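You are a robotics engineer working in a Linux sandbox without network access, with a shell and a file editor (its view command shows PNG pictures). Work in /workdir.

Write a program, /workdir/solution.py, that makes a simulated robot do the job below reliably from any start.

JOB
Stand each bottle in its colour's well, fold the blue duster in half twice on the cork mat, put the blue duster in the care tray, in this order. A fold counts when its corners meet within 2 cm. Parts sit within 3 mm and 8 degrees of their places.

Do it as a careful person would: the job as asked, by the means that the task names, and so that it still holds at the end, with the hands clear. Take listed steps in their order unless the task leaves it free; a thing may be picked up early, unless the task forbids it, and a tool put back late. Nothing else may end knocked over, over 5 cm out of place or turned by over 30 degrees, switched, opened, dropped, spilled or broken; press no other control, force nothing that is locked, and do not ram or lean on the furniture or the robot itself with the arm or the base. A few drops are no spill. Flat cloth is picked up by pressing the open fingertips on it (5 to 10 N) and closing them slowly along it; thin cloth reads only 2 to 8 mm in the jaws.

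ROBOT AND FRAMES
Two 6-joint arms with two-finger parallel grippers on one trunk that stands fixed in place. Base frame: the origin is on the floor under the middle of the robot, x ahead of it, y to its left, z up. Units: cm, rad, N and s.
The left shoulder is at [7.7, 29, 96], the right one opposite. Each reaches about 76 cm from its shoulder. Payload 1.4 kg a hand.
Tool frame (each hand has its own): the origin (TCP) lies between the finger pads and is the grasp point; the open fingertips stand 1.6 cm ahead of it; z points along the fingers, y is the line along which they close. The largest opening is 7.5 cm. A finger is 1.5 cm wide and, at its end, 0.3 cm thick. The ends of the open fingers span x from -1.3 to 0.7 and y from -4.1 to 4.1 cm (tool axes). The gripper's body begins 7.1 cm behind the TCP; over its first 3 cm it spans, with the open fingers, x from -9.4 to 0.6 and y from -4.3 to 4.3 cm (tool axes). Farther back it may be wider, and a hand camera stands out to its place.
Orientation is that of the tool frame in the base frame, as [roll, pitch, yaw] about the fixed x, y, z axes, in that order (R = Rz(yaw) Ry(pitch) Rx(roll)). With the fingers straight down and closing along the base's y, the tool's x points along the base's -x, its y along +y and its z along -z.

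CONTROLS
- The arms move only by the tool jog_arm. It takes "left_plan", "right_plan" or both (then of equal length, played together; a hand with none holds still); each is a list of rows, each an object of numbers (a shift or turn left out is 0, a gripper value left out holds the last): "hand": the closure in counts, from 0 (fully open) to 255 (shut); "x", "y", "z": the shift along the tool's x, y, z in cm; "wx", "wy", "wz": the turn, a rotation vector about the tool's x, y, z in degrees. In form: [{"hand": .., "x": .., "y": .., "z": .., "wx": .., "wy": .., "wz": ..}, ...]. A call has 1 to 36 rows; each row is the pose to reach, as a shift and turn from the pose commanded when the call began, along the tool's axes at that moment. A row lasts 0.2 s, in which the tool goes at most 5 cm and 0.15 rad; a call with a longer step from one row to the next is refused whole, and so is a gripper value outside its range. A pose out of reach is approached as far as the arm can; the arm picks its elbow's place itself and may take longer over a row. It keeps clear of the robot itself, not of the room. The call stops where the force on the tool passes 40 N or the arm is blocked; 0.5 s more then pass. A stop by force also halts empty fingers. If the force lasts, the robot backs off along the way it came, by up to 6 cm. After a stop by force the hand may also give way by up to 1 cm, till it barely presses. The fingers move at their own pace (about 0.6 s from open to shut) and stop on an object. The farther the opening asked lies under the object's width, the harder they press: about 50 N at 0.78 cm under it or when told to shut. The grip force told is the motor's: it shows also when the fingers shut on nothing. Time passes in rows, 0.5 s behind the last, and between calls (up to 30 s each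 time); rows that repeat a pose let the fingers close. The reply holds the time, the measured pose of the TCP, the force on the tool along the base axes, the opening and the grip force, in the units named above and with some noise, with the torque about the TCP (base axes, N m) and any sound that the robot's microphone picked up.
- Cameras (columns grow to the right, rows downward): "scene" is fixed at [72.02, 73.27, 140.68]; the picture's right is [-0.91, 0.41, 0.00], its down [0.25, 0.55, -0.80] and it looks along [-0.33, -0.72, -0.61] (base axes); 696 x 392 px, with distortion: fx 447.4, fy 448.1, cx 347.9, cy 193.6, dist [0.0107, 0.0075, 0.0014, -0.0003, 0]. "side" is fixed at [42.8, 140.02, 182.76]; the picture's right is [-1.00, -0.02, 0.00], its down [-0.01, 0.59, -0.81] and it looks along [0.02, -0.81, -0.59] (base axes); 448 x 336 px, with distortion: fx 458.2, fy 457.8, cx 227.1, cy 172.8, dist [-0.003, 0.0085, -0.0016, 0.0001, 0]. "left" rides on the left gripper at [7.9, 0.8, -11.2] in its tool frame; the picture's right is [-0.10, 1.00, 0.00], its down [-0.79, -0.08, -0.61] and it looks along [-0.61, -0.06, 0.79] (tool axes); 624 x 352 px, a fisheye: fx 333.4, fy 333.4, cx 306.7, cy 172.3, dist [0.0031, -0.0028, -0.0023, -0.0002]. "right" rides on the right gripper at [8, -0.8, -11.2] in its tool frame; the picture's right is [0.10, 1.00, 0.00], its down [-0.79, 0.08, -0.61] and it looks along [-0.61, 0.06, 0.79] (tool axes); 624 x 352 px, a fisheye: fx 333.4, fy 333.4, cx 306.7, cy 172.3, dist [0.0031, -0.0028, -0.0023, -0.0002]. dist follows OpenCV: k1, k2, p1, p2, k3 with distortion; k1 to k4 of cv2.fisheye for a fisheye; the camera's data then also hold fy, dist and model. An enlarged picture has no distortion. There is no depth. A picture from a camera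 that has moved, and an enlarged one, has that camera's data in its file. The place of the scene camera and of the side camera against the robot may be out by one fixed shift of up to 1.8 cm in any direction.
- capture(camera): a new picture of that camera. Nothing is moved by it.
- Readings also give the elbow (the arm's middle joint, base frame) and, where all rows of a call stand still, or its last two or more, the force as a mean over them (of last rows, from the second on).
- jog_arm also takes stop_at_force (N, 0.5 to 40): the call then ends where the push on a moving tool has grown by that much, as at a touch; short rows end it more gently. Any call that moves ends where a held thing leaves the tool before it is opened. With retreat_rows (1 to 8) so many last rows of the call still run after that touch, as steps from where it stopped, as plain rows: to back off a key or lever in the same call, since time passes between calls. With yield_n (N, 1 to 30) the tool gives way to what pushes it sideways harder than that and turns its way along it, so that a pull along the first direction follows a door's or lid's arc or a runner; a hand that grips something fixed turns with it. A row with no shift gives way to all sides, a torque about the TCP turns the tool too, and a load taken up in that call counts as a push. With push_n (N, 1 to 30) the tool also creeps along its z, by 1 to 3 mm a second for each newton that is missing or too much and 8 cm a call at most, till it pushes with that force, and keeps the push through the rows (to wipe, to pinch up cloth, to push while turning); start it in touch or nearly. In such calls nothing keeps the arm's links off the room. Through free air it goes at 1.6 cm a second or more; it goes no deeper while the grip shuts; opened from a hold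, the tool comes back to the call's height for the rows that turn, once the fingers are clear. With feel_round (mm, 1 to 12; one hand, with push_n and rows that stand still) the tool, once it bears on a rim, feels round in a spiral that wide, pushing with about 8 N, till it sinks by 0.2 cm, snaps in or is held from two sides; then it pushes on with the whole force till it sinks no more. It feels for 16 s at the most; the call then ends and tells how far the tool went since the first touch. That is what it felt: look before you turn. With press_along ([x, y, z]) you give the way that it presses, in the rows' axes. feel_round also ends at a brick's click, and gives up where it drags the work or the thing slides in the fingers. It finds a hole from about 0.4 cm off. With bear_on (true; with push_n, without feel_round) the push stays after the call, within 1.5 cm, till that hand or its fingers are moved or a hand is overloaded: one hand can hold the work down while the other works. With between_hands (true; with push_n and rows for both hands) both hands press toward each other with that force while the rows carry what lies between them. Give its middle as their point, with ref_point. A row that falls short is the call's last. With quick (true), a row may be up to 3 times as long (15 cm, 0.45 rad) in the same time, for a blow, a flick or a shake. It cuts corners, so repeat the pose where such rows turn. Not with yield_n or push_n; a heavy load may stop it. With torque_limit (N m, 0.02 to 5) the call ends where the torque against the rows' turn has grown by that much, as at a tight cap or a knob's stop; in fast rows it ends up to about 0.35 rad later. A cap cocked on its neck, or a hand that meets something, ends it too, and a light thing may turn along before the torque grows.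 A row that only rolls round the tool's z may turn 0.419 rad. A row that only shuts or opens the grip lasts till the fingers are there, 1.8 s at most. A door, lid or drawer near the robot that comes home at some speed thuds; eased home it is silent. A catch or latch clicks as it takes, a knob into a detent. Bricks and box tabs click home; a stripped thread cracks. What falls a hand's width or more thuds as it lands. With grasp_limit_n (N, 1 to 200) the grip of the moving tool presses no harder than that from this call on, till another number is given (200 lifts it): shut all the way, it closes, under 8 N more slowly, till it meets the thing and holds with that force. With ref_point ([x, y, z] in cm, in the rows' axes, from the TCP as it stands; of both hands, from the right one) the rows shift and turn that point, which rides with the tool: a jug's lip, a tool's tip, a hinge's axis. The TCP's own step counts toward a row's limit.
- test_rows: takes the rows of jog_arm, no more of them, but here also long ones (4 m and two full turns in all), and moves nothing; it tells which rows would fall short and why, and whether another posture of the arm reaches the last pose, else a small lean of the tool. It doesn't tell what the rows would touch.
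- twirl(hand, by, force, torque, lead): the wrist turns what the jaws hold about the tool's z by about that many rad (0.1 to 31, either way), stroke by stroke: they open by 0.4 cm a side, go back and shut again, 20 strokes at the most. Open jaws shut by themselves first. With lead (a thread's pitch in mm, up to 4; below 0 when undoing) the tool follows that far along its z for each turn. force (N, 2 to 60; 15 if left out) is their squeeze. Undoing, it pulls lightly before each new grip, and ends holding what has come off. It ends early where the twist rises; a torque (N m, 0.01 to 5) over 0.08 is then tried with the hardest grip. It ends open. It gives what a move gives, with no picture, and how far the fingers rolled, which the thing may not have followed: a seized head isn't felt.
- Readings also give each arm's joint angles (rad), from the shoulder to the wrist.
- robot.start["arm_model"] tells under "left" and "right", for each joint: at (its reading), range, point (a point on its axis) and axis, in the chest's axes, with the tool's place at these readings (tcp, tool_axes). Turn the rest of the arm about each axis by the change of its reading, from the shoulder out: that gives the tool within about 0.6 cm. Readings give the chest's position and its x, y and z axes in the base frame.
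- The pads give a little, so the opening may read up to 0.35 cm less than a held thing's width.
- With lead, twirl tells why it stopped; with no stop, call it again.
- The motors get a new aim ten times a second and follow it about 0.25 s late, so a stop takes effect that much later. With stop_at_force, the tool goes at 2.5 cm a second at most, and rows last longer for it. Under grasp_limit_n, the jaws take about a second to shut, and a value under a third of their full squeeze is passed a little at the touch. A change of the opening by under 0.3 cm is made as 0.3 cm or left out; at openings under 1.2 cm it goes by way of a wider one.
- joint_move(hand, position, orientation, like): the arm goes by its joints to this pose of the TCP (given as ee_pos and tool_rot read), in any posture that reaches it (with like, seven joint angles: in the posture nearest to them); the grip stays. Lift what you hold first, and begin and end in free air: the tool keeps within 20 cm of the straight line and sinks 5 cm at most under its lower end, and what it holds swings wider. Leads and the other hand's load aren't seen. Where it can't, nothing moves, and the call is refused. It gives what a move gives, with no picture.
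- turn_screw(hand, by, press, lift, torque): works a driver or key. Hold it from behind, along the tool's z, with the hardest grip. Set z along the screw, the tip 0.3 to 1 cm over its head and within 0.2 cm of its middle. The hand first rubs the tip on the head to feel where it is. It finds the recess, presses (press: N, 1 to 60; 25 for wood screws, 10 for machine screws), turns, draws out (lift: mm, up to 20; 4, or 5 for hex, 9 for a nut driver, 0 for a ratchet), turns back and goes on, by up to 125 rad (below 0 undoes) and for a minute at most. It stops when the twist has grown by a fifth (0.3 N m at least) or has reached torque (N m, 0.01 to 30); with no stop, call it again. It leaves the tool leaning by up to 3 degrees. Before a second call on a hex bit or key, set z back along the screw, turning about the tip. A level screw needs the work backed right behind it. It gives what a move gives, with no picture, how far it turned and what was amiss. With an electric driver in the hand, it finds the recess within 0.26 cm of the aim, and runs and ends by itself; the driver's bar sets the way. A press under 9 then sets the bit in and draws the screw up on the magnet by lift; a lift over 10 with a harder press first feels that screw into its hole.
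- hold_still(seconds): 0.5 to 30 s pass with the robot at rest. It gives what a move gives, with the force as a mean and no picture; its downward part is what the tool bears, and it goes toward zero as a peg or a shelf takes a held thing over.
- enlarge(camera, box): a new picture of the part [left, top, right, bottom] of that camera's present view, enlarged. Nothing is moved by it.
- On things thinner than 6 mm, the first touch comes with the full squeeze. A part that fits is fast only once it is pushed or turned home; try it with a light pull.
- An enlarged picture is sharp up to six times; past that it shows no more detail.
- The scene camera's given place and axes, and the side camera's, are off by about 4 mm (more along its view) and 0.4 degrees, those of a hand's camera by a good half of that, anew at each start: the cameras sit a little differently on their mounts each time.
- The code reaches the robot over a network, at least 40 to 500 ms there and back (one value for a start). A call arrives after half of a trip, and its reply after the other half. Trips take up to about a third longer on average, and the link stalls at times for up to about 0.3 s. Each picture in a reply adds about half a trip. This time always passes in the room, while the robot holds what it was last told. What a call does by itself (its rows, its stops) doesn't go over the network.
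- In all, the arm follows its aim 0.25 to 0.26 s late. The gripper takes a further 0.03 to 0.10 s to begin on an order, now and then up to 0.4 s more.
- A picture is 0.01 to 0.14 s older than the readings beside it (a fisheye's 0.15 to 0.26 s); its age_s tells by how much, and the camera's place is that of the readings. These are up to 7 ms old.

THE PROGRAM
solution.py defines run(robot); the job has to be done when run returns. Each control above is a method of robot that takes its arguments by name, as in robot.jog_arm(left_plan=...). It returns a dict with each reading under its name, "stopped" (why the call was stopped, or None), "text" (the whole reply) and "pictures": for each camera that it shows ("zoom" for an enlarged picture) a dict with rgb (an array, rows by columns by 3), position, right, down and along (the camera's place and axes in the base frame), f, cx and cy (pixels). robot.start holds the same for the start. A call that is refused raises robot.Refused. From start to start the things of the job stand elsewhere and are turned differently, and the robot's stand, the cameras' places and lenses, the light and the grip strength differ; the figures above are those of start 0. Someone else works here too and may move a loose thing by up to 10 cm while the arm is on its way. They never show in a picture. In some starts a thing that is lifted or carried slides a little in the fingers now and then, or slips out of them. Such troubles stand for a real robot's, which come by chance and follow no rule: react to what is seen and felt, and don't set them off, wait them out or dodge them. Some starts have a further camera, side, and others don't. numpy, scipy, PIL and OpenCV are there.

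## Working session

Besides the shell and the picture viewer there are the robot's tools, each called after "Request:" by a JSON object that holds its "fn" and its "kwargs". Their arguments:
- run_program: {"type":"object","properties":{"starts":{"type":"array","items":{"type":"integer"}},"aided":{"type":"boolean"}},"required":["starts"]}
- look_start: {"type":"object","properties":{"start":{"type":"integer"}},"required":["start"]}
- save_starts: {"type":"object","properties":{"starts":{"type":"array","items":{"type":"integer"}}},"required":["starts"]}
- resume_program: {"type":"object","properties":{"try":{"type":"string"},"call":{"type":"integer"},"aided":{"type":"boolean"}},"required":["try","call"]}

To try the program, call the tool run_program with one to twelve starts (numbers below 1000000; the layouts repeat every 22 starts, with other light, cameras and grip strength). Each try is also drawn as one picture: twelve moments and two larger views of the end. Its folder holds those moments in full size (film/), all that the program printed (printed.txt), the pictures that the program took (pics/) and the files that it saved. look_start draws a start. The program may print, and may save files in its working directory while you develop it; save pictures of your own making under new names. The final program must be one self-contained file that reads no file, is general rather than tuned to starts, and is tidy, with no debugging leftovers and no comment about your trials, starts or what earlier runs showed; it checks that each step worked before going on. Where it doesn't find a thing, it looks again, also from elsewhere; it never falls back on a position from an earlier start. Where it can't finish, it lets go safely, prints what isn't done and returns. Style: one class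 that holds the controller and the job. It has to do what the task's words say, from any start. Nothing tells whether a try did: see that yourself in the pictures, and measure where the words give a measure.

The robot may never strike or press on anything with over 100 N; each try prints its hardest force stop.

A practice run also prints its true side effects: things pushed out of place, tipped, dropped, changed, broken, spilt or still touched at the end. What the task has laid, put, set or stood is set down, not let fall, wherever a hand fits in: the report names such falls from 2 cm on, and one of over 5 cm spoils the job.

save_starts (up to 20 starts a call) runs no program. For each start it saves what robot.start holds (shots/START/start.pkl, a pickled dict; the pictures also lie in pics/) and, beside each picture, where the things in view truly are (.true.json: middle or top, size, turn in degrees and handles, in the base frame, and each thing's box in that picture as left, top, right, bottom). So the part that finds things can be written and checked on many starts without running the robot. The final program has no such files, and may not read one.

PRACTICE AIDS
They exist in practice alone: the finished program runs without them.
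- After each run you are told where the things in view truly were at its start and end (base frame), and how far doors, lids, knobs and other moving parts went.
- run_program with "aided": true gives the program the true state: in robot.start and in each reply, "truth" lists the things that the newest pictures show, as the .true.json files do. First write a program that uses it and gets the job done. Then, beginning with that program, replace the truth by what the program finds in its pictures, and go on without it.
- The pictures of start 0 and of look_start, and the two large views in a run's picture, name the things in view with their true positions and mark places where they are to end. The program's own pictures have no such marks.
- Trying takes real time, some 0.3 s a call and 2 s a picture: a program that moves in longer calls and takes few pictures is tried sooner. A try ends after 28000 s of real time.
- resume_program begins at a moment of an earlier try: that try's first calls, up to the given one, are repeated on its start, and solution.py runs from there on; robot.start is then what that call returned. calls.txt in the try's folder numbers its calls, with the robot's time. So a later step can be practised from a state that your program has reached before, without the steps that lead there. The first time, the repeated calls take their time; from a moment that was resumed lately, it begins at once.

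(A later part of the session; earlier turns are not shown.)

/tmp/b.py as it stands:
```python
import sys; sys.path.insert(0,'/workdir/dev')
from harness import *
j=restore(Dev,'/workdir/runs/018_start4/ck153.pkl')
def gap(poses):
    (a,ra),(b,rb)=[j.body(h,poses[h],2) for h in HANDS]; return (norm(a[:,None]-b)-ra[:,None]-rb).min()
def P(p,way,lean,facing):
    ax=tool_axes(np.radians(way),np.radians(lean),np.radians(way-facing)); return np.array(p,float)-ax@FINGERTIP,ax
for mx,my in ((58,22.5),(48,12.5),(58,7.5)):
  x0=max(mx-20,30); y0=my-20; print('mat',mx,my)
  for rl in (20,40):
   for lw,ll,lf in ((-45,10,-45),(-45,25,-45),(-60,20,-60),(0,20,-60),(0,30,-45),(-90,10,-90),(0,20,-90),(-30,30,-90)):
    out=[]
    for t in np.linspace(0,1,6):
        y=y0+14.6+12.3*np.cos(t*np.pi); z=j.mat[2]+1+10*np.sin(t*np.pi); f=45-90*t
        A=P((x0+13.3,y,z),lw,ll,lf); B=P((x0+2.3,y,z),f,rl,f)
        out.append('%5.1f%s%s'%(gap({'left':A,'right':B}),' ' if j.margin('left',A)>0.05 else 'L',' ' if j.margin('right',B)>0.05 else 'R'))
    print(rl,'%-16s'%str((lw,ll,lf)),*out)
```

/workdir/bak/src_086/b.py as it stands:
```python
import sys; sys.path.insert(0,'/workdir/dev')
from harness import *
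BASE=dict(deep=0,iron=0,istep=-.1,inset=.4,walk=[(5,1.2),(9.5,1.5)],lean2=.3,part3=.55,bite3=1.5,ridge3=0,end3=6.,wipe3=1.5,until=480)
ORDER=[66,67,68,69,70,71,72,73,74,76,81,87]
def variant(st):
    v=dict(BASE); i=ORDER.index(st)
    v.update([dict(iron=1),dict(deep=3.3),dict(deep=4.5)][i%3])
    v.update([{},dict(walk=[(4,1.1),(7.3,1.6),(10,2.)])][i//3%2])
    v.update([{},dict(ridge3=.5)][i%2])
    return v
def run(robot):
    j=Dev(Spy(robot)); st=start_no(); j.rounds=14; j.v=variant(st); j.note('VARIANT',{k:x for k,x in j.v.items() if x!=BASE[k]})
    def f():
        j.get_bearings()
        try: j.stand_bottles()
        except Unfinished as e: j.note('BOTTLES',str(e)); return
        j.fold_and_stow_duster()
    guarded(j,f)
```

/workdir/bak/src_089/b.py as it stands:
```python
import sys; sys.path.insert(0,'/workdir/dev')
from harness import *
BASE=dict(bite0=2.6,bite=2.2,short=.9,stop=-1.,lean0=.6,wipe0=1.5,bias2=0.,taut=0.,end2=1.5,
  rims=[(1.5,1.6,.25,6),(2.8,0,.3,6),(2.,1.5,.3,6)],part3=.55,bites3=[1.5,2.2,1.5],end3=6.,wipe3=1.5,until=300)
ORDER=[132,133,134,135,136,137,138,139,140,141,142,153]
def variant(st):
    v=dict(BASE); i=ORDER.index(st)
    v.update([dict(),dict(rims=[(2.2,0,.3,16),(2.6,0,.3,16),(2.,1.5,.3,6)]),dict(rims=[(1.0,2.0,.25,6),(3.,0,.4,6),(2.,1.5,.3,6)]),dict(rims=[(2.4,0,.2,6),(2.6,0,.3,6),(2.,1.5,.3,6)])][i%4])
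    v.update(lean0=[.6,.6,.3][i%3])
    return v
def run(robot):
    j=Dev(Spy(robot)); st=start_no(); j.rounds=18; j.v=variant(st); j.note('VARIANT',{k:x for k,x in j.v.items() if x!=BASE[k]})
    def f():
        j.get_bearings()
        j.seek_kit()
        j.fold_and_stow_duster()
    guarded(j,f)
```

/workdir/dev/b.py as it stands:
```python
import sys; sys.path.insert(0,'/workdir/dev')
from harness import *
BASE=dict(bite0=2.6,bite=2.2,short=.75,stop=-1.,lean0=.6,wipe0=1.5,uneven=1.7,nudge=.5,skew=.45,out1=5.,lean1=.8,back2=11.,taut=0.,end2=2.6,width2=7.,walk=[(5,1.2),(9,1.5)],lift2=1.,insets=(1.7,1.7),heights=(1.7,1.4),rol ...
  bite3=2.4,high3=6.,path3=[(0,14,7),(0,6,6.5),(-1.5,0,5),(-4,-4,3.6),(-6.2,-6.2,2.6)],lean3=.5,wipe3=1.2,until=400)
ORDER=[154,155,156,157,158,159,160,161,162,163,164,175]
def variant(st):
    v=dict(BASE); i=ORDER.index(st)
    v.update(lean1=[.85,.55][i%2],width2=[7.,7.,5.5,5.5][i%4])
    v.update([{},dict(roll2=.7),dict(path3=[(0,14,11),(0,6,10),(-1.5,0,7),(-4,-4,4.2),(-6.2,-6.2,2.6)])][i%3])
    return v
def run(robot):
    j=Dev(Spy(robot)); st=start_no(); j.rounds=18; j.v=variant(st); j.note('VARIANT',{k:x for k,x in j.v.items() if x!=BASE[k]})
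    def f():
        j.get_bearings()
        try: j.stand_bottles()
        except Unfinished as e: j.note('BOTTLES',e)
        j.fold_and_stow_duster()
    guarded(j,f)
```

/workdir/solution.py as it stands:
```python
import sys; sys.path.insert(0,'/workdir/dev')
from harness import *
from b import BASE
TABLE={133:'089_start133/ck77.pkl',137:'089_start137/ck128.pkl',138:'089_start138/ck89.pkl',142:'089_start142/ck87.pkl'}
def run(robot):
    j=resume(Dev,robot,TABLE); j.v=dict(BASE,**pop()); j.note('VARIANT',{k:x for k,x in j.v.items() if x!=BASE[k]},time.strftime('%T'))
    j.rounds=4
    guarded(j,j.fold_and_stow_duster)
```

```bash
cd /workdir; cat src/30_ctl.py; cat src/20_outline.py
```

```text
class CareKitJob:
    """The controller of both arms and the job that they do."""

    def __init__(self, robot):
        self.robot = robot
        self.state = robot.start
        chest = np.array(self.state["chest position"])
        self.arms = {h: arm_geometry(self.state["arm_model"][h], chest) for h in HANDS}
        self.errors = {h: np.zeros(len(ARM_SPREAD)) for h in HANDS}
        self.edges_seen = {h: [] for h in HANDS}
        self.fixed = [name for name in robot.start["pictures"] if name not in HANDS]
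        self.errors.update({name: np.zeros(6) for name in self.fixed})
        self.gains = {name: np.ones(3, np.float32) for name in self.errors}
        self.views = {name: self.make_view(name, picture)
                      for name, picture in robot.start["pictures"].items()}
        self.mounts = {h: (self.views[h].given[0] - self.reading(h)[0]) @ self.reading(h)[1] for h in HANDS}
        self.mat = self.mat_yaw = self.bench = self.duster_place = None
        self.bottles, self.wells, self.seated, self.tray = {}, {}, set(), None
        self.dropped, self.lying, self.grip, self.holds_corner = set(), {}, None, False
        self.nudges = dict.fromkeys(HANDS, 0.0)

    # ------------------------------------------------------------ cameras and calibration

    def make_view(self, name, picture):
        axes = np.array([picture[key] for key in ("right", "down", "along")], float).T
        view = SimpleNamespace(
            name=name, rgb=picture["rgb"] * self.gains[name],
            given=(np.array(picture["position"], float), Rotation.from_matrix(axes).as_matrix()),
            focal=np.array([picture["f"], picture.get("fy", picture["f"])]),
            centre=np.array([picture["cx"], picture["cy"]]),
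            dist=np.array(picture.get("dist", np.zeros(5)), float),
            fisheye=picture.get("model") == "fisheye",
            tool=self.reading(name) if name in HANDS else None)
        return self.locate(view)

    def camera_pose(self, view, error):
        position, axes = view.given
        if view.tool is None:
            return position + error[:3], turn(error[3:]) @ axes
        real = true_pose(self.arms[view.name], error, *view.tool)
        mount = view.tool[1].T
        return (real[0] + real[1] @ (mount @ (position - view.tool[0]) + error[15:18]),
                real[1] @ turn(error[18:]) @ mount @ axes)

    def locate(self, view):
        view.position, view.axes = self.camera_pose(view, self.errors[view.name])
        return view

    def mat_corners(self):
        return at_height(rectangle(self.mat, self.mat_yaw, MAT_SIDE), self.mat[2])

    def find_mat(self):
        """Search the fixed cameras' pictures for a cork square, then fit it and them exactly."""
        step, chest = 0.6, np.array(self.state["chest position"])
        grid = plane_grid(chest + [50, 0, 0], 66, step)
        cells = plane_grid(np.zeros(2), 0.62 * MAT_SIDE, step)
        best = -np.inf
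        for z in chest[2] - np.arange(10, 36, 1.5):
            warm = sum(np.nan_to_num(np.clip(sample(
                warmth(self.views[name].rgb), project(self.views[name], at_height(grid, z))),
                0.02, 0.2) - 0.11) for name in self.fixed).astype(np.float32)
            for yaw in np.radians(np.arange(-12, 13, 3)):
                depth = MAT_SIDE / 2 - abs(cells @ turn(UP * yaw)[:2, :2]).max(-1)
                template = np.sign(depth) * (abs(depth) < 2.5)
                score = cv2.filter2D(warm, -1, template.astype(np.float32))
                if score.max() > best:
                    best = score.max()
                    self.mat = at_height(grid.reshape(-1, 2)[score.argmax()], z)
                    self.mat_yaw = yaw
        for reach in (14, 6, 3):
            self.fit_mat(reach)
        self.bench, self.duster_place = self.mat[2] - MAT_THICKNESS, self.mat[:2]

    def balance(self, view):
        """Set a camera's colour gains so that the bench round the mat comes out mid grey."""
        corners = rectangle(self.mat, self.mat_yaw, MAT_SIDE + 4)
        band = np.linspace(corners, np.roll(corners, 1, 0), 40)
        values = np.nan_to_num(sample(view.rgb, project(view, at_height(band, self.bench))))
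        values = values[(abs(warmth(values)) < 0.13) & (values.sum(-1) > 150)]
        if len(values) > 10:
            gain = (125 / np.median(values, 0)).astype(np.float32)
            self.gains[view.name] *= gain
            view.rgb *= gain

    def look(self, name):
        """A new picture. One from a hand is taken once the arm has stopped swinging, and also
        refines that arm's calibration."""
        for _ in range(5):
            time.sleep(STEADYING_TIME * (name in HANDS))
            view = self.make_view(name, self.robot.capture(camera=name)["pictures"][name])
            if name not in HANDS:
                break
            if norm(view.tool[0] + view.tool[1] @ self.mounts[name] - view.given[0]) < 0.15:
                self.calibrate(view)
                break
            self.state = self.robot.hold_still(seconds=0.7)
        self.views[name] = view
        return view

    def look_closer(self, name, points):
        """An enlarged picture that holds these points, as far as the camera sees them."""
        size = self.views[name].rgb.shape[1::-1]
        pixels = project(self.views[name], points).reshape(-1, 2)
        low, high = np.clip([pixels.min(0), pixels.max(0)], 0, size)
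        if (high - low).min() < 12:
            return self.look(name)
        reply = self.robot.enlarge(camera=name, box=[int(edge) for edge in (*low, *high)])
        return self.make_view(name, reply["pictures"]["zoom"])

    def fit_mat(self, reach):
        middle, yaw = self.mat, self.mat_yaw
        seen = {name: mat_edge_rays(self.views[name], self.mat_corners(), reach)
                for name in self.fixed}
        seen = {name: edges for name, edges in seen.items() if edges}
        if not seen:
            raise Unfinished("the cork mat was not found")

        def misfit(x):
            parts = [x[4:] / np.tile(CAMERA_SPREAD, len(seen))]
            for error, (name, (rays, ends)) in zip(x[4:].reshape(-1, 6), seen.items()):
                moved = (ends - middle) @ turn(UP * x[3]).T + middle + x[:3]
                miss = edge_misfit(*self.camera_pose(self.views[name], error), rays, moved)
                parts.append(np.arcsinh(miss / 0.5))
            return np.concatenate(parts)

        start = np.concatenate([np.zeros(4)] + [self.errors[name] for name in seen])
        x = least_squares(misfit, start, x_scale="jac").x
        self.mat, self.mat_yaw = middle + x[:3], yaw + x[3]
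        for error, name in zip(x[4:].reshape(-1, 6), seen):
            self.errors[name] = error
            self.locate(self.views[name])

    def calibrate(self, view):
        """Refine an arm's errors by the mat's edges in one more picture of its camera."""
        hand, seen = view.name, self.edges_seen[view.name]

        def misfit(x, pictures):
            error = x * ARM_SPREAD
            return np.concatenate([x] + [
                np.arcsinh(edge_misfit(*self.camera_pose(v, error), *edges)) * 3 / len(edges[0]) ** 0.5
                for v, edges in pictures])

        seen[:] = seen[:4] + seen[4:][-6:]
        for reach in (36, 12, 4) if not seen else (16, 5) if len(seen) < 4 else (6,):
            edges = mat_edge_rays(view, self.mat_corners(), reach)
            if edges is None:
                return
            fit = least_squares(misfit, self.errors[hand] / ARM_SPREAD,
                                args=(seen + [(view, edges)],), max_nfev=12)
            self.errors[hand] = fit.x * ARM_SPREAD
            self.locate(view)
        seen.append((view, edges))

    # ------------------------------------------------------------ moving

    def reading(self, hand):
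        return (np.array(self.state[hand + "_ee_pos"], float),
                Rotation.from_euler("xyz", self.state[hand + "_tool_rot"]).as_matrix())

    def pose(self, hand):
        return true_pose(self.arms[hand], self.errors[hand], *self.reading(hand))

    def opening(self, hand):
        return self.state[hand + "_gripper_width"]

    def jog(self, plans, **options):
        self.state = self.robot.jog_arm(**{h + "_plan": rows for h, rows in plans.items()}, **options)
        return self.state["stopped"] or ("out of reach" if "out of reach" in self.state["text"] else None)

    def move(self, paths, speed=4.0, opening=None, **options):
        """Lead hands in step along straight lines through world poses, `speed` cm a row; they
        start and stop at half of that, to swing less.

        Returns why the robot stopped early, or None."""
        begin = {hand: self.reading(hand) for hand in paths}
        track = {hand: [begin[hand]] for hand in paths}
        stops = list(zip(*paths.values()))
        for goals in stops:
            legs = {}
            for hand, goal in zip(paths, goals):
                position, axes = read_pose(self.arms[hand], self.errors[hand], *goal)
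                start = track[hand][-1]
                legs[hand] = start, position - start[0], turn_vector(start[1].T @ axes)
            count = int(max(max(norm(shift) / speed, norm(spin) / 0.14)
                            for _, shift, spin in legs.values())) + 1
            parts = np.unique([*range(1, count + 1), *[0.5] * (goals is stops[0]),
                               *[count - 0.5] * (goals is stops[-1])]) / count
            for hand, (start, shift, spin) in legs.items():
                track[hand] += [(start[0] + shift * part, start[1] @ turn(spin * part)) for part in parts]
        for first in range(0, len(track[hand]) - 1, 36):
            plans = {}
            for hand, poses in track.items():
                origin, axes = poses[first]
                plans[hand] = [make_row(axes.T @ (p - origin), turn_vector(axes.T @ r), opening)
                               for p, r in poses[first + 1:first + 37]]
            if stopped := self.jog(plans, **options):
                return stopped
        return None

    def shift(self, hand, by, **options):
        position, axes = self.pose(hand)
        return self.move({hand: [(position + by, axes)]}, **options)

    def settle(self, goals, within=0.12):
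        """Work off what the soft joints leave of the way to these poses."""
        for _ in range(4):
            off = {hand: [goal] for hand, goal in goals.items()
                   if norm(self.pose(hand)[0] - goal[0]) > within}
            if not off or self.move(off):
                return

    def set_fingers(self, hands, opening, **options):
        return self.jog({hand: [make_row(opening=opening)] for hand in hands}, **options)

    def margins(self, hand, pose):
        """How far a world pose stays from the arm's limits and its camera from the robot's body."""
        arm, error = self.arms[hand], self.errors[hand]
        real = true_pose(arm, error, *pose)
        position, axes = 2 * pose[0] - real[0], pose[1] @ real[1].T @ pose[1]
        camera = position + axes @ HAND_BALLS[-1, :3] - arm.base
        shelf = max(camera[0] - SHELF_CORNER[0], camera[2] - SHELF_CORNER[1])
        column = max(norm(camera[:2]) - COLUMN_CORNER[0], camera[2] - COLUMN_CORNER[1])
        return np.append(inverse(arm, position, axes)[1], [shelf / 8, column / 8])

    def margin(self, hand, pose):
        return self.margins(hand, pose).min()

    def outward(self, hand, point):
        return bearing(point[:2] - self.arms[hand].base[:2])

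    def reachable(self, hand, position, tilt=0.3, roll=0.0, heading=None):
        """The pose at this place whose lean is nearest to `tilt` and well within reach."""
        heading = self.outward(hand, position) if heading is None else heading
        poses = [(np.asarray(position, float), tool_axes(heading, lean, roll))
                 for lean in sorted(np.arange(0, 1.7, 0.06), key=lambda lean: abs(lean - tilt))]
        return max(poses, key=lambda pose: min(self.margin(hand, pose), 0.14))

    def body(self, hand, pose, opening):
        """Centres and radii of balls that hold the fingers, the hand and the forearm."""
        finger = FINGER_BALLS + [0, opening / 2, 0, 0]
        balls = np.r_[finger, finger * [1, -1, 1, 1], HAND_BALLS]
        arm = self.arms[hand]
        points = forward(arm, inverse(arm, *pose)[0])[2]
        return (np.r_[pose[0] + balls[:, :3] @ pose[1].T, np.linspace(points[3], points[2], 5)],
                np.r_[balls[:, 3], [4.5] * 5])

    def ground(self, place):
        """The point under a place on the tray's floor, the mat or the bench."""
        if abs((place[:2] - self.mat[:2]) @ turn(UP * self.mat_yaw)[:2, :2]).max() < MAT_SIDE / 2:
            return at_height(place, self.mat[2])
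        local = abs((place[:2] - self.tray.middle) @ turn(UP * self.tray.yaw)[:2, :2])
        return at_height(place, self.bench + TRAY_FLOOR * (local < TRAY_SIZE / 2).all())

    def past_rim(self, places):
        """How far places are inside the tray's bed (above 0) or outside the tray (below 0)."""
        axes = turn(UP * self.tray.yaw)[:2, :2]
        inside = BED_SIDE / 2 - abs((places[..., :2] - self.tray.bed) @ axes).max(-1)
        outside = abs((places[..., :2] - self.tray.middle) @ axes) - TRAY_SIZE / 2
        return np.maximum(inside, 0) - norm(np.maximum(outside, 0))

    def clearance(self, centres, radii, ignore=None):
        """Least gap between balls and the bench, the tray and the bottles."""
        gaps = [centres[:, 2] - self.bench]
        if self.tray is not None:
            past = self.past_rim(centres)
            gaps += [np.hypot(past, np.maximum(gaps[0] - TRAY_HEIGHT, 0)), gaps[0] - TRAY_FLOOR * (past > 0)]
        for colour, foot in self.bottles.items():
            if colour != ignore:
                aside, above = norm(centres[:, :2] - foot[:2]), centres[:, 2] - foot[2]
                for radius, top in ((BOTTLE_RADIUS, CAP_SPAN[0]), (CAP_RADIUS, CAP_SPAN[1])):
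                    gaps.append(norm(np.maximum(np.c_[aside - radius, above - top], 0)))
        return (np.min(gaps, 0) - radii).min()

    def gaps(self, poses):
        """Gaps between the arms at these poses; a hand without one stays where it is."""
        return gaps_between(*(arm_corners(self.arms[hand], *(poses.get(hand) or self.pose(hand)))
                              for hand in HANDS))

    def stances_for(self, places, wishes, start=None, level=()):
        """Stances near to those wished that put hands' fingertips at each of these sets of points,
        within reach and clear of each other and the room, and what they lack of that.

        A hand without a point stays where it is. A `level` one has both fingertips equally high."""
        hands = list(places[0])
        still = {hand: self.pose(hand) for hand in HANDS if hand not in hands}

        def misfit(x):
            stances, soft, hard = dict(zip(hands, x.reshape(-1, 3))), [], []
            for hand, stance in stances.items():
                soft += [*(stance - wishes[hand]) * [1, 1, 1 + (hand in level)],
                         20 * (hand in level) * stance_axes(stance)[2, 1]]
            for tips in places:
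                poses = {hand: self.tip_pose(tips[hand], stances[hand]) for hand in hands}
                for hand, (position, axes) in poses.items():
                    hard += [*(25 * (SPARE_MARGINS - self.margins(hand, (position, axes)))),
                             1.2 - self.clearance(position + HAND_BALLS[:, :3] @ axes.T, HAND_BALLS[:, 3])]
                hard += list(HANDS_APART - self.gaps(poses | still))
            return np.r_[soft, np.maximum(hard, 0)]

        def descend(x):
            fit = least_squares(lambda change: misfit(x + change), 0 * x, x_scale=0.3, ftol=1e-3, max_nfev=30)
            return fit.cost, x + fit.x, fit.fun

        guesses = [[start[hand]] if start else
                   [wishes[hand] + np.r_[lean * direction(self.outward(hand, tip)), 0] for lean in (0, 0.7)]
                   for hand, tip in places[0].items()]
        _, best, misfits = min((descend(np.concatenate(guess)) for guess in itertools.product(*guesses)),
                               key=lambda fit: fit[0])
        return dict(zip(hands, best.reshape(-1, 3))), misfits[4 * len(hands):].max()

    @staticmethod
    def tip_pose(tip, stance):
        axes = stance_axes(stance)
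        return tip - axes @ FINGERTIP, axes

    def tip(self, hand):
        position, axes = self.pose(hand)
        return position + axes @ FINGERTIP

    def stance(self, hand):
        position, axes = self.pose(hand)
        stance, outward = stance_of(axes), self.outward(hand, position)
        return np.r_[stance[:2], outward + wrap(stance[2] - outward)]

    def lead(self, ways, wishes=None, speed=3.5, **options):
        """Lead fingertips in step along straight lines through points, while the hands turn
        evenly into the stances wished."""
        if not ways:
            return None
        first = {hand: self.stance(hand) for hand in ways}
        wishes = wishes or {hand: upright(stance[2]) for hand, stance in first.items()}
        points = np.array([[self.tip(hand), *way] for hand, way in ways.items()])
        turns = max(norm(wishes[hand] - first[hand]) for hand in ways)
        lengths = norm(np.diff(points, axis=1)).max(0) + 0.01
        counts = (lengths * max(1 / 7, turns / lengths.sum() / 0.5)).astype(int) + 1
        steps = np.concatenate([np.linspace(points[:, k], points[:, k + 1], count + 1)[1:]
                                for k, count in enumerate(counts)])
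        stances, paths = first, {hand: [] for hand in ways}
        for k, step in enumerate(steps):
            left = 1 - (k + 1) / len(steps)
            tips = dict(zip(ways, step))
            stances = self.stances_for([tips], {h: wishes[h] + left * (first[h] - wishes[h]) for h in ways},
                                       stances)[0]
            for hand in ways:
                paths[hand].append(self.tip_pose(tips[hand], stances[hand]))
        return self.move(paths, speed=speed, **options)

    def joint_path(self, hand, goal, paces):
        """Poses along a turn of all joints, arched upward as far as the way needs. With `paces`
        under 1 the arm swings and the wrist rolls early, over 1 late."""
        def room(pose):
            return min(self.clearance(*self.body(hand, pose, 5)), 3 + 8 * self.margins(hand, pose)[-2:].min())

        arm, start = self.arms[hand], self.pose(hand)
        first, last = inverse(arm, *start)[0], inverse(arm, *goal)[0]
        parts = np.linspace(0, 1, 13)[1:-1]
        enough, paths = min(3.0, room(start), room(goal)) - 0.3, []
        for lift in (0, 0.12, 0.25, 0.4, 0.55):
            joints = first + parts[:, None] ** np.r_[paces[0], [1] * 4, paces[1]] * (last - first)
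            joints[:, 1] -= lift * np.sin(np.pi * parts) ** 0.5
            path = [forward(arm, angles)[:2] for angles in joints]
            paths.append((min(map(room, path)), path))
            if paths[-1][0] > enough:
                break
        return max(paths, key=lambda option: option[0])[1] + [goal]

    def travel(self, goals, opening=None):
        """Move hands through free air to these poses, past each other."""
        options = []
        for paces in itertools.product((1, 3, 0.4), (1, 0.3, 3)):
            paths = {hand: self.joint_path(hand, goal, paces) for hand, goal in goals.items()}
            gaps = [self.gaps(dict(zip(paths, poses))).min() for poses in zip(*paths.values())]
            options.append((min(gaps), paces, paths))
            if min(gaps) > min(HANDS_APART, gaps[0], gaps[-1]) - 0.3:
                break
        _, paces, paths = max(options, key=lambda option: option[0])
        length = max(norm(self.pose(h)[0] - goal[0]) + 30 * norm(turn_vector(self.pose(h)[1].T @ goal[1]))
                     for h, goal in goals.items())
        every = 2 if length > 60 or paces != (1, 1) else 3 if length > 20 else 6
        return self.move({hand: path[every - 1::every] for hand, path in paths.items()},
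                         speed=4.8, opening=opening)

    def lookout(self, hand, heading, out=22.0, height=23.0):
        """A pose near the shoulder from which the hand's camera overlooks the bench."""
        place = self.arms[hand].base[:2] + out * direction(heading)
        return self.reachable(hand, at_height(place, self.bench + height), 0.0)

    def get_bearings(self):
        """Find the mat and calibrate the cameras and the arms by it."""
        self.find_mat()
        for hand in HANDS:
            self.calibrate(self.views[hand])
        for view in self.views.values():
            self.balance(view)
        toward = {hand: self.outward(hand, self.mat) for hand in HANDS}
        for left, right in (((toward["left"] - 0.2, 33, 17), (toward["right"] - 0.25, 36, 21)),
                            ((toward["left"] + 0.3, 22, 23), (toward["right"] - 0.5, 22, 23))):
            self.travel({"left": self.lookout("left", *left), "right": self.lookout("right", *right)})
            for hand in HANDS:
                self.look(hand)

    def note(self, *values):
        pass

# ---------------------------------------------------------------- the duster's outline

def make_map(grid, mask, unseen, views):
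    """The duster seen from above: its area, outline and the corners of that outline."""
    depth = MAP_STEP * ndimage.gaussian_filter(
        ndimage.distance_transform_edt(mask) - ndimage.distance_transform_edt(~mask), 1)

    def depth_at(points):
        cells = np.moveaxis((points - grid[0, 0])[..., ::-1] / MAP_STEP, -1, 0)
        return ndimage.map_coordinates(depth, cells.reshape(2, -1), order=1,
                                       mode="nearest").reshape(cells.shape[1:])

    contour = max(cv2.findContours(mask.astype(np.uint8), cv2.RETR_EXTERNAL,
                                   cv2.CHAIN_APPROX_NONE)[0], key=len)
    outline = grid[0, 0] + MAP_STEP * contour[::-1, 0]
    ahead, behind = (np.roll(outline, steps, 0) - outline for steps in (-11, 11))
    angles = np.arctan2((across(ahead) * behind).sum(1), (ahead * behind).sum(1)) % (2 * np.pi)
    angles = ndimage.gaussian_filter1d(angles, 1.5, mode="wrap")
    sharpest = angles == ndimage.minimum_filter1d(angles, 21, mode="wrap")
    hidden = unseen & (abs(depth + 0.7) < 0.25)
    cut_off = ndimage.uniform_filter(1.0 * hidden, 15)[contour[::-1, 0, 1], contour[::-1, 0, 0]] > 0.06
    return SimpleNamespace(
        grid=grid, mask=mask, views=views, depth_at=depth_at, outline=outline, angles=angles,
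        tips=np.flatnonzero(sharpest & (angles < 2.6) & ~cut_off), middle=grid[mask].mean(0),
        area=mask.sum() * MAP_STEP ** 2, hidden=hidden.sum() * MAP_STEP ** 2 / 0.5)


def scoop(rim, inward, bite, width, facing=None, step=0.0, end=0.0, sight=5):
    """A pinch at the rim: one finger holds the cloth down, the other comes from the bare mat.

    For several layers that one is kept lower by `step`. With an `end` wider than `width` it
    strokes outward instead."""
    return SimpleNamespace(anchor=rim + bite * inward, inward=inward, width=width, end=end, facing=facing,
                           slide=1.0, step=step, push=PINCH_FORCE - (step > 0), sight=sight)


def ridge(place, along, width, end=0.0):
    """A pinch inside the outline: both fingers slide, and push up a ridge between them.

    With an `end` wider than `width` they pull it flat instead."""
    return SimpleNamespace(anchor=place, inward=across(along), width=width, end=end, facing=bearing(along),
                           slide=0.0, step=0.0, push=PINCH_FORCE, sight=17)


def spot_at_tip(duster, tip, bite):
    """A pinch along the middle of a tip of the outline."""
    point = duster.outline[tip]
    inward = unit(duster.grid[duster.mask & (norm(duster.grid - point) < 5)].mean(0) - point)
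    return scoop(point, inward, bite, bite + 1.2)


def tips_by(duster, cost):
    """The tips of the outline, in the order of a cost of their places and of their bluntness."""
    costs = cost(duster.outline[duster.tips]) + 4 * np.maximum(duster.angles[duster.tips] - 1.8, 0)
    return [tip for tip_cost, tip in sorted(zip(costs, duster.tips)) if tip_cost < costs.min() + 6]


def box_of(duster):
    """The rectangle round the duster: its sides' ways and lengths, how well it is filled, and a
    function that gives its points by their shares of the way ahead and to the left."""
    angle = wrap(np.radians(cv2.minAreaRect(duster.outline.astype(np.float32))[2]), np.pi / 2)
    ways = np.array([direction(angle), across(direction(angle))])
    low, high = np.percentile(duster.outline @ ways.T, [8, 92], axis=0)
    return SimpleNamespace(ahead=ways[0], left=ways[1], size=high - low,
                           filled=duster.area / np.prod(high - low),
                           at=lambda *shares: (low + shares * (high - low)) @ ways)


def shortfall(duster, box, shares):
    """How far the outline stays behind a corner of its box, and the way in from that corner."""
    inward = unit(np.array([box.ahead, box.left]).T @ (0.5 - np.array(shares)))
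    return ((duster.outline - box.at(*shares)) @ inward).min(), inward


def folds_shown(box):
    """How many neat folds in half a box round the duster tells of, or None."""
    for folds, size in ((0, [DUSTER_SIDE - 0.2] * 2), (1, [HALF_SIDE, DUSTER_SIDE]), (2, [HALF_SIDE] * 2)):
        if box.filled > 0.955 and (abs(box.size - size) < SIZE_TOLERANCE).all():
            return folds
    return None
```

```bash
cd /workdir; cp dev/b.py solution.py; mkdir -p bak/src_091; cp src/* bak/src_091/
```

```text
(no output)
```

Request:
{"fn": "run_program", "kwargs": {"starts": [154,155,156,157,158,159,160,161,162,163,164,175], "aided": true}}

```text
start 154: the program ran to its end; ended at 582 s after 290 calls; force stops 0; side effects: none; picture: runs/091_start154/film.png
truly, at the start (base frame, cm): polish bottle middle [60.3, -3.1, 79.4], turned 21.0 degrees; fret oil bottle middle [45.8, -1.0, 79.4], turned -101.0 degrees; cleaner bottle middle [34.6, -4.4, 79.4], turned -170.0 degrees; blue duster middle [57.3, 24.2, 76.6], its own corners [[60.4, 27.3, 74.4], [51.8, 30.9, 74.4], [59.2, 29.1, 75.8], [55.2, 12.4, 74.4]], 18% lying open; cork mat top [53.0, 22.5, 74.3], turned -90.0 degrees; care tray top [44.0, -20.0, 74.6], turned -90.0 degrees; care tray middle [47.0, -20.0, 75.5], turned -90.0 degrees
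truly, at the end (base frame, cm): polish bottle middle [58.6, -12.7, 80.0], turned -23.0 degrees; fret oil bottle middle [58.6, -20.1, 80.0], turned -102.0 degrees; cleaner bottle middle [58.6, -27.4, 80.0], turned 151.0 degrees; blue duster middle [40.7, -19.1, 75.2], its own corners [[44.6, -9.2, 76.6], [47.5, -11.1, 75.9], [46.2, -13.2, 76.8], [43.2, -12.3, 75.2]], 29% lying open; cork mat top [53.0, 22.5, 74.3], turned -90.0 degrees; care tray top [44.0, -20.0, 74.6], turned -90.0 degrees; care tray middle [47.0, -20.0, 75.5], turned -90.0 degrees

start 155: the program ran to its end; ended at 446 s after 283 calls; force stops 0; side effects: ck cloth is still touched; picture: runs/091_start155/film.png
truly, at the start (base frame, cm): polish bottle middle [36.6, -9.1, 79.4], turned -17.0 degrees; fret oil bottle middle [50.4, -6.0, 79.4], turned 73.0 degrees; cleaner bottle middle [56.0, -9.0, 79.4], turned -85.0 degrees; blue duster middle [54.5, 13.8, 76.4], its own corners [[59.6, 14.2, 74.4], [54.1, 20.9, 74.5], [54.9, 22.1, 79.4], [47.4, 2.8, 74.4]], 25% lying open; cork mat top [53.0, 17.5, 74.3], turned -90.0 degrees; care tray top [44.0, -25.0, 74.6], turned -90.0 degrees; care tray middle [47.0, -25.0, 75.5], turned -90.0 degrees; red plug middle [42.0, 49.2, 74.6], turned 90.0 degrees
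truly, at the end (base frame, cm): polish bottle middle [58.6, -17.6, 80.0], turned -36.0 degrees; fret oil bottle middle [58.6, -24.9, 80.0], turned -157.0 degrees; cleaner bottle middle [58.6, -32.3, 80.0], turned -114.0 degrees; blue duster middle [51.8, 15.4, 74.9], its own corners [[41.6, 23.8, 75.4], [55.7, 20.6, 74.7], [58.1, 0.3, 78.9], [36.3, 7.1, 75.4]], 62% lying open; cork mat top [53.0, 17.5, 74.3], turned -90.0 degrees; care tray top [44.0, -25.0, 74.6], turned -90.0 degrees; care tray middle [47.0, -25.0, 75.5], turned -90.0 degrees; white plug middle [51.6, 50.0, 74.6], turned 90.0 degrees; red plug middle [42.0, 49.2, 74.6], turned 90.0 degrees; green plug middle [46.8, 52.6, 74.6], turned 90.0 degrees; yellow plug middle [37.2, 50.2, 74.6], turned 90.0 degrees
")
job.Unfinished: the duster could not be folded and put in the tray

start 156: the program ran to its end; ended at 429 s after 261 calls; force stops 0; side effects: none; picture: runs/091_start156/film.png
truly, at the start (base frame, cm): polish bottle middle [38.9, -4.5, 79.4], turned -165.0 degrees; fret oil bottle middle [68.2, -3.2, 79.4], turned 66.0 degrees; cleaner bottle middle [50.7, -3.7, 79.4], turned -107.0 degrees; blue duster middle [51.1, 23.3, 76.3], its own corners [[55.8, 24.5, 74.4], [50.4, 32.4, 74.4], [57.0, 26.4, 76.4], [45.1, 11.9, 74.4]], 22% lying open; cork mat top [53.0, 22.5, 74.3], turned -90.0 degrees; care tray top [44.0, -20.0, 74.6], turned -90.0 degrees; care tray middle [47.0, -20.0, 75.5], turned -90.0 degrees
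truly, at the end (base frame, cm): polish bottle middle [58.6, -12.7, 80.0], turned 174.0 degrees; fret oil bottle middle [58.6, -20.0, 80.0], turned 87.0 degrees; cleaner bottle middle [58.6, -27.5, 80.0], turned -134.0 degrees; blue duster middle [49.6, 20.6, 74.4], its own corners [[38.6, 38.2, 74.5], [62.8, 27.5, 76.0], [60.7, 3.6, 75.4], [31.8, 9.3, 74.4]], 97% lying open; cork mat top [53.0, 22.5, 74.3], turned -90.0 degrees; care tray top [44.0, -20.0, 74.6], turned -90.0 degrees; care tray middle [47.0, -20.0, 75.5], turned -90.0 degrees; yellow plug middle [37.2, 55.2, 74.6], turned 90.0 degrees; red plug middle [42.0, 54.2, 74.6], turned 90.0 degrees; green plug middle [46.8, 57.6, 74.6], turned 90.0 degrees; white plug middle [51.6, 55.0, 74.6], turned 90.0 degrees
")
job.Unfinished: the duster could not be folded and put in the tray

start 157: the program ran to its end; ended at 557 s after 359 calls; force stops 0; side effects: none; picture: runs/091_start157/film.png
truly, at the start (base frame, cm): polish bottle middle [26.8, -6.0, 79.4], turned -110.0 degrees; fret oil bottle middle [59.5, -8.3, 79.4], turned 10.0 degrees; cleaner bottle middle [36.2, -9.1, 79.4], turned -19.0 degrees; blue duster middle [51.9, 11.7, 76.5], its own corners [[57.0, 14.3, 74.4], [50.8, 20.2, 74.4], [39.7, 10.8, 74.4], [49.4, -0.3, 74.5]], 25% lying open; cork mat top [48.0, 17.5, 74.3], turned -90.0 degrees; care tray top [39.0, -25.0, 74.6], turned -90.0 degrees; care tray middle [42.0, -25.0, 75.5], turned -90.0 degrees
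truly, at the end (base frame, cm): polish bottle middle [53.6, -17.6, 80.0], turned -143.0 degrees; fret oil bottle middle [53.6, -25.1, 80.0], turned 32.0 degrees; cleaner bottle middle [53.6, -32.4, 80.0], turned -56.0 degrees; blue duster middle [39.0, -26.9, 75.0], its own corners [[46.9, -20.7, 75.9], [46.7, -20.6, 75.7], [46.4, -20.7, 75.0], [46.6, -21.4, 75.0]], 26% lying open; cork mat top [48.0, 17.5, 74.3], turned -90.0 degrees; care tray top [39.0, -25.0, 74.6], turned -90.0 degrees; care tray middle [42.0, -25.0, 75.5], turned -90.0 degrees; red plug middle [37.0, 49.2, 74.6], turned 90.0 degrees; yellow plug middle [32.2, 50.2, 74.6], turned 90.0 degrees

start 158: the program ran to its end; ended at 540 s after 315 calls; force stops 0; side effects: ck cloth is still touched; picture: runs/091_start158/film.png
truly, at the start (base frame, cm): polish bottle middle [37.4, -1.9, 79.4], turned 148.0 degrees; fret oil bottle middle [57.1, -3.9, 79.4], turned -33.0 degrees; cleaner bottle middle [44.4, -4.2, 79.4], turned -89.0 degrees; blue duster middle [61.3, 23.6, 76.3], its own corners [[66.2, 26.1, 74.7], [57.7, 30.4, 74.4], [67.0, 19.7, 77.0], [62.8, 12.9, 74.4]], 22% lying open; cork mat top [58.0, 22.5, 74.3], turned -90.0 degrees; care tray top [49.0, -20.0, 74.6], turned -90.0 degrees; care tray middle [52.0, -20.0, 75.5], turned -90.0 degrees
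truly, at the end (base frame, cm): polish bottle middle [63.6, -12.6, 80.0], turned 124.0 degrees; fret oil bottle middle [63.6, -20.1, 80.0], turned -13.0 degrees; cleaner bottle middle [63.6, -27.3, 80.0], turned -120.0 degrees; blue duster middle [50.6, 16.9, 75.0], its own corners [[51.8, 3.5, 75.5], [34.8, 22.3, 74.1], [56.8, 34.5, 77.8], [49.4, 9.5, 74.4]], 61% lying open; cork mat top [58.0, 22.5, 74.3], turned -90.0 degrees; care tray top [49.0, -20.0, 74.6], turned -90.0 degrees; white plug middle [56.6, 55.0, 74.6], turned 90.0 degrees; care tray middle [52.0, -20.0, 75.5], turned -90.0 degrees; red plug middle [47.0, 54.2, 74.6], turned 90.0 degrees; green plug middle [51.8, 57.6, 74.6], turned 90.0 degrees; yellow plug middle [42.2, 55.2, 74.6], turned 90.0 degrees
")
job.Unfinished: the duster could not be folded and put in the tray

start 159: the program ran to its end; ended at 416 s after 278 calls; force stops 0; side effects: ck cloth is still touched; picture: runs/091_start159/film.png
truly, at the start (base frame, cm): polish bottle middle [43.8, -18.8, 79.4], turned 171.0 degrees; fret oil bottle middle [65.6, -21.1, 79.4], turned -22.0 degrees; cleaner bottle middle [34.6, -19.6, 79.4], turned -89.0 degrees; blue duster middle [57.9, 6.8, 76.3], its own corners [[62.2, 9.3, 74.4], [54.8, 17.7, 75.1], [61.8, 12.3, 78.0], [55.3, -4.3, 74.6]], 20% lying open; cork mat top [53.0, 7.5, 74.3], turned -90.0 degrees; care tray top [44.0, -35.0, 74.6], turned -90.0 degrees; care tray middle [47.0, -35.0, 75.5], turned -90.0 degrees
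truly, at the end (base frame, cm): polish bottle middle [58.6, -27.7, 80.0], turned 156.0 degrees; fret oil bottle middle [58.6, -35.0, 80.0], turned 2.0 degrees; cleaner bottle middle [58.6, -42.3, 80.0], turned -124.0 degrees; blue duster middle [49.1, 8.9, 75.1], its own corners [[50.9, 26.6, 80.4], [36.4, 8.3, 75.5], [54.8, -11.6, 76.5], [42.9, 9.5, 74.7]], 46% lying open; cork mat top [53.0, 7.5, 74.3], turned -90.0 degrees; care tray top [44.0, -35.0, 74.6], turned -90.0 degrees; white plug middle [51.6, 40.0, 74.6], turned 90.0 degrees; red plug middle [42.0, 39.2, 74.6], turned 90.0 degrees; green plug middle [46.8, 42.6, 74.6], turned 90.0 degrees; care tray middle [47.0, -35.0, 75.5], turned -90.0 degrees; yellow plug middle [37.2, 40.2, 74.6], turned 90.0 degrees
")
job.Unfinished: the duster could not be folded and put in the tray

start 160: the program ran to its end; ended at 422 s after 245 calls; force stops 0; side effects: none; picture: runs/091_start160/film.png
truly, at the start (base frame, cm): polish bottle middle [38.0, -14.0, 79.4], turned 101.0 degrees; fret oil bottle middle [56.8, -13.3, 79.4], turned 69.0 degrees; cleaner bottle middle [31.1, -12.1, 79.4], turned -44.0 degrees; blue duster middle [42.4, 9.8, 76.3], its own corners [[46.7, 12.6, 74.4], [38.6, 17.5, 74.4], [48.0, 14.9, 77.4], [41.0, -2.4, 74.5]], 21% lying open; cork mat top [48.0, 12.5, 74.3], turned -90.0 degrees; care tray top [39.0, -30.0, 74.6], turned -90.0 degrees; care tray middle [42.0, -30.0, 75.5], turned -90.0 degrees
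truly, at the end (base frame, cm): polish bottle middle [53.6, -22.6, 80.0], turned 83.0 degrees; fret oil bottle middle [53.5, -29.9, 80.0], turned 102.0 degrees; cleaner bottle middle [53.6, -37.3, 80.0], turned 104.0 degrees; blue duster middle [47.4, 7.8, 74.4], its own corners [[32.5, -6.2, 74.9], [61.5, -7.3, 75.0], [62.7, 22.0, 74.6], [33.1, 22.9, 74.9]], 98% lying open; cork mat top [48.0, 12.5, 74.3], turned -90.0 degrees; care tray top [39.0, -30.0, 74.6], turned -90.0 degrees; red plug middle [37.0, 44.2, 74.6], turned 90.0 degrees; yellow plug middle [32.2, 45.2, 74.6], turned 90.0 degrees; care tray middle [42.0, -30.0, 75.5], turned -90.0 degrees; white plug middle [46.6, 45.0, 74.6], turned 90.0 degrees; green plug middle [41.8, 47.6, 74.6], turned 90.0 degrees
")
job.Unfinished: the duster could not be folded and put in the tray

start 161: the program ran to its end; ended at 549 s after 323 calls; force stops 1, the hardest at 40 N; side effects: ck cloth is still touched; picture: runs/091_start161/film.png
truly, at the start (base frame, cm): polish bottle middle [58.4, -8.8, 79.4], turned 146.0 degrees; fret oil bottle middle [48.4, -8.1, 79.4], turned -87.0 degrees; cleaner bottle middle [40.6, -8.2, 79.4], turned 144.0 degrees; blue duster middle [44.8, 15.0, 76.7], its own corners [[49.9, 16.2, 74.4], [46.0, 26.1, 75.4], [51.0, 19.2, 79.0], [37.0, 4.3, 74.4]], 23% lying open; cork mat top [48.0, 17.5, 74.3], turned -90.0 degrees; care tray top [39.0, -25.0, 74.6], turned -90.0 degrees; care tray middle [42.0, -25.0, 75.5], turned -90.0 degrees
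truly, at the end (base frame, cm): polish bottle middle [53.6, -17.6, 80.0], turned 139.0 degrees; fret oil bottle middle [53.6, -25.0, 80.0], turned -50.0 degrees; cleaner bottle middle [53.6, -32.3, 80.0], turned 110.0 degrees; blue duster middle [58.1, 15.1, 75.1], its own corners [[58.5, 28.9, 78.1], [57.9, 29.0, 79.2], [61.3, 4.7, 74.7], [52.9, 6.1, 75.2]], 41% lying open; cork mat top [48.0, 17.5, 74.3], turned -90.0 degrees; care tray top [39.0, -25.0, 74.6], turned -90.0 degrees; white plug middle [46.6, 50.0, 74.6], turned 90.0 degrees; care tray middle [42.0, -25.0, 75.5], turned -90.0 degrees; red plug middle [37.0, 49.2, 74.6], turned 90.0 degrees; green plug middle [41.8, 52.6, 74.6], turned 90.0 degrees; yellow plug middle [32.2, 50.2, 74.6], turned 90.0 degrees
")
job.Unfinished: the duster could not be folded and put in the tray

start 162: the program ran to its end; ended at 428 s after 244 calls; force stops 1, the hardest at 40 N; side effects: none; picture: runs/091_start162/film.png
truly, at the start (base frame, cm): polish bottle middle [38.1, -13.2, 79.4], turned -179.0 degrees; fret oil bottle middle [50.8, -12.9, 79.4], turned -22.0 degrees; cleaner bottle middle [30.2, -11.8, 79.4], turned 33.0 degrees; blue duster middle [52.9, 13.8, 75.9], its own corners [[55.2, 16.8, 74.4], [46.4, 18.3, 74.7], [55.9, 18.8, 75.4], [56.6, 1.1, 74.5]], 22% lying open; cork mat top [53.0, 12.5, 74.3], turned -90.0 degrees; care tray top [44.0, -30.0, 74.6], turned -90.0 degrees; care tray middle [47.0, -30.0, 75.5], turned -90.0 degrees
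truly, at the end (base frame, cm): polish bottle middle [58.6, -22.6, 80.0], turned 14.0 degrees; fret oil bottle middle [58.6, -29.9, 80.0], turned -26.0 degrees; cleaner bottle middle [58.6, -37.3, 80.0], turned -10.0 degrees; blue duster middle [46.3, 7.8, 74.4], its own corners [[32.3, -6.8, 74.6], [60.7, -7.0, 74.4], [60.8, 22.1, 75.0], [31.8, 21.6, 74.1]], 99% lying open; cork mat top [53.0, 12.5, 74.3], turned -90.0 degrees; care tray top [44.0, -30.0, 74.6], turned -90.0 degrees; red plug middle [42.0, 44.2, 74.6], turned 90.0 degrees; yellow plug middle [37.2, 45.2, 74.6], turned 90.0 degrees; care tray middle [47.0, -30.0, 75.5], turned -90.0 degrees; white plug middle [51.6, 45.0, 74.6], turned 90.0 degrees; green plug middle [46.8, 47.6, 74.6], turned 90.0 degrees
")
job.Unfinished: the duster could not be folded and put in the tray

start 163: the program ran to its end; ended at 405 s after 260 calls; force stops 0; side effects: ck cloth is still touched; picture: runs/091_start163/film.png
truly, at the start (base frame, cm): polish bottle middle [47.5, -8.2, 79.4], turned -12.0 degrees; fret oil bottle middle [54.3, -7.8, 79.4], turned -166.0 degrees; cleaner bottle middle [30.9, -8.2, 79.4], turned -16.0 degrees; blue duster middle [55.9, 14.8, 76.5], its own corners [[58.8, 17.9, 74.4], [50.9, 21.9, 74.8], [61.1, 16.2, 75.6], [56.1, 0.3, 74.5]], 20% lying open; cork mat top [53.0, 17.5, 74.3], turned -90.0 degrees; care tray top [44.0, -25.0, 74.6], turned -90.0 degrees; care tray middle [47.0, -25.0, 75.5], turned -90.0 degrees
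truly, at the end (base frame, cm): polish bottle middle [58.6, -17.7, 80.0], turned -27.0 degrees; fret oil bottle middle [58.6, -25.0, 80.0], turned -128.0 degrees; cleaner bottle middle [58.6, -32.4, 80.0], turned -63.0 degrees; blue duster middle [50.8, 14.7, 74.7], its own corners [[40.3, 31.3, 74.4], [56.3, 25.4, 74.9], [59.0, -1.2, 78.6], [34.4, 3.5, 75.3]], 82% lying open; cork mat top [53.0, 17.5, 74.3], turned -90.0 degrees; care tray top [44.0, -25.0, 74.6], turned -90.0 degrees; care tray middle [47.0, -25.0, 75.5], turned -90.0 degrees; white plug middle [51.6, 50.0, 74.6], turned 90.0 degrees; red plug middle [42.0, 49.2, 74.6], turned 90.0 degrees; green plug middle [46.8, 52.6, 74.6], turned 90.0 degrees; yellow plug middle [37.2, 50.2, 74.6], turned 90.0 degrees
")
job.Unfinished: the duster could not be folded and put in the tray

start 164: the program ran to its end; ended at 403 s after 207 calls; force stops 0; side effects: ck cloth is still touched; picture: runs/091_start164/film.png
truly, at the start (base frame, cm): polish bottle middle [32.8, -7.0, 79.4], turned 170.0 degrees; fret oil bottle middle [39.6, -8.7, 79.4], turned 59.0 degrees; cleaner bottle middle [25.4, -8.4, 79.4], turned 154.0 degrees; blue duster middle [47.6, 14.9, 76.4], its own corners [[50.7, 17.2, 74.4], [42.5, 23.2, 74.4], [51.4, 21.6, 76.2], [45.7, 3.2, 74.4]], 20% lying open; cork mat top [43.0, 17.5, 74.3], turned -90.0 degrees; care tray top [34.0, -25.0, 74.6], turned -90.0 degrees; care tray middle [37.0, -25.0, 75.5], turned -90.0 degrees
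truly, at the end (base frame, cm): polish bottle middle [48.7, -17.5, 80.0], turned 144.0 degrees; fret oil bottle middle [48.5, -25.0, 80.0], turned 33.0 degrees; cleaner bottle middle [48.6, -32.3, 80.0], turned 78.0 degrees; blue duster middle [50.1, 11.8, 75.2], its own corners [[59.4, 2.5, 78.4], [62.6, 21.8, 77.6], [38.6, 24.9, 74.4], [35.7, -0.4, 74.4]], 68% lying open; cork mat top [43.0, 17.5, 74.3], turned -90.0 degrees; care tray top [34.0, -25.0, 74.6], turned -90.0 degrees; care tray middle [37.0, -25.0, 75.5], turned -90.0 degrees; white plug middle [41.6, 50.0, 74.6], turned 90.0 degrees; green plug middle [36.8, 52.6, 74.6], turned 90.0 degrees; red plug middle [32.0, 49.2, 74.6], turned 90.0 degrees; yellow plug middle [27.2, 50.2, 74.6], turned 90.0 degrees
")
job.Unfinished: the duster could not be folded and put in the tray

start 175: the program ran to its end; ended at 419 s after 263 calls; force stops 0; side effects: none; picture: runs/091_start175/film.png
truly, at the start (base frame, cm): polish bottle middle [36.7, -16.1, 79.4], turned 9.0 degrees; fret oil bottle middle [56.8, -18.7, 79.4], turned 40.0 degrees; cleaner bottle middle [46.0, -18.0, 79.4], turned 161.0 degrees; blue duster middle [64.0, 3.7, 75.8], its own corners [[68.5, 5.3, 74.4], [62.2, 11.3, 74.4], [55.9, 7.1, 74.4], [61.5, -8.9, 74.4]], 28% lying open; cork mat top [58.0, 7.5, 74.3], turned -90.0 degrees; care tray top [49.0, -35.0, 74.6], turned -90.0 degrees; care tray middle [52.0, -35.0, 75.5], turned -90.0 degrees
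truly, at the end (base frame, cm): polish bottle middle [63.6, -27.6, 80.0], turned -19.0 degrees; fret oil bottle middle [63.6, -34.9, 80.0], turned -15.0 degrees; cleaner bottle middle [63.6, -42.4, 80.0], turned 129.0 degrees; blue duster middle [52.4, 2.5, 74.4], its own corners [[66.7, 17.6, 74.6], [67.6, -11.7, 74.6], [38.9, -12.1, 76.3], [37.0, 16.4, 74.7]], 99% lying open; cork mat top [58.0, 7.5, 74.3], turned -90.0 degrees; care tray top [49.0, -35.0, 74.6], turned -90.0 degrees; red plug middle [47.0, 39.2, 74.6], turned 90.0 degrees; yellow plug middle [42.2, 40.2, 74.6], turned 90.0 degrees; care tray middle [52.0, -35.0, 75.5], turned -90.0 degrees; white plug middle [56.6, 40.0, 74.6], turned 90.0 degrees; green plug middle [51.8, 42.6, 74.6], turned 90.0 degrees
")
job.Unfinished: the duster could not be folded and put in the tray
```

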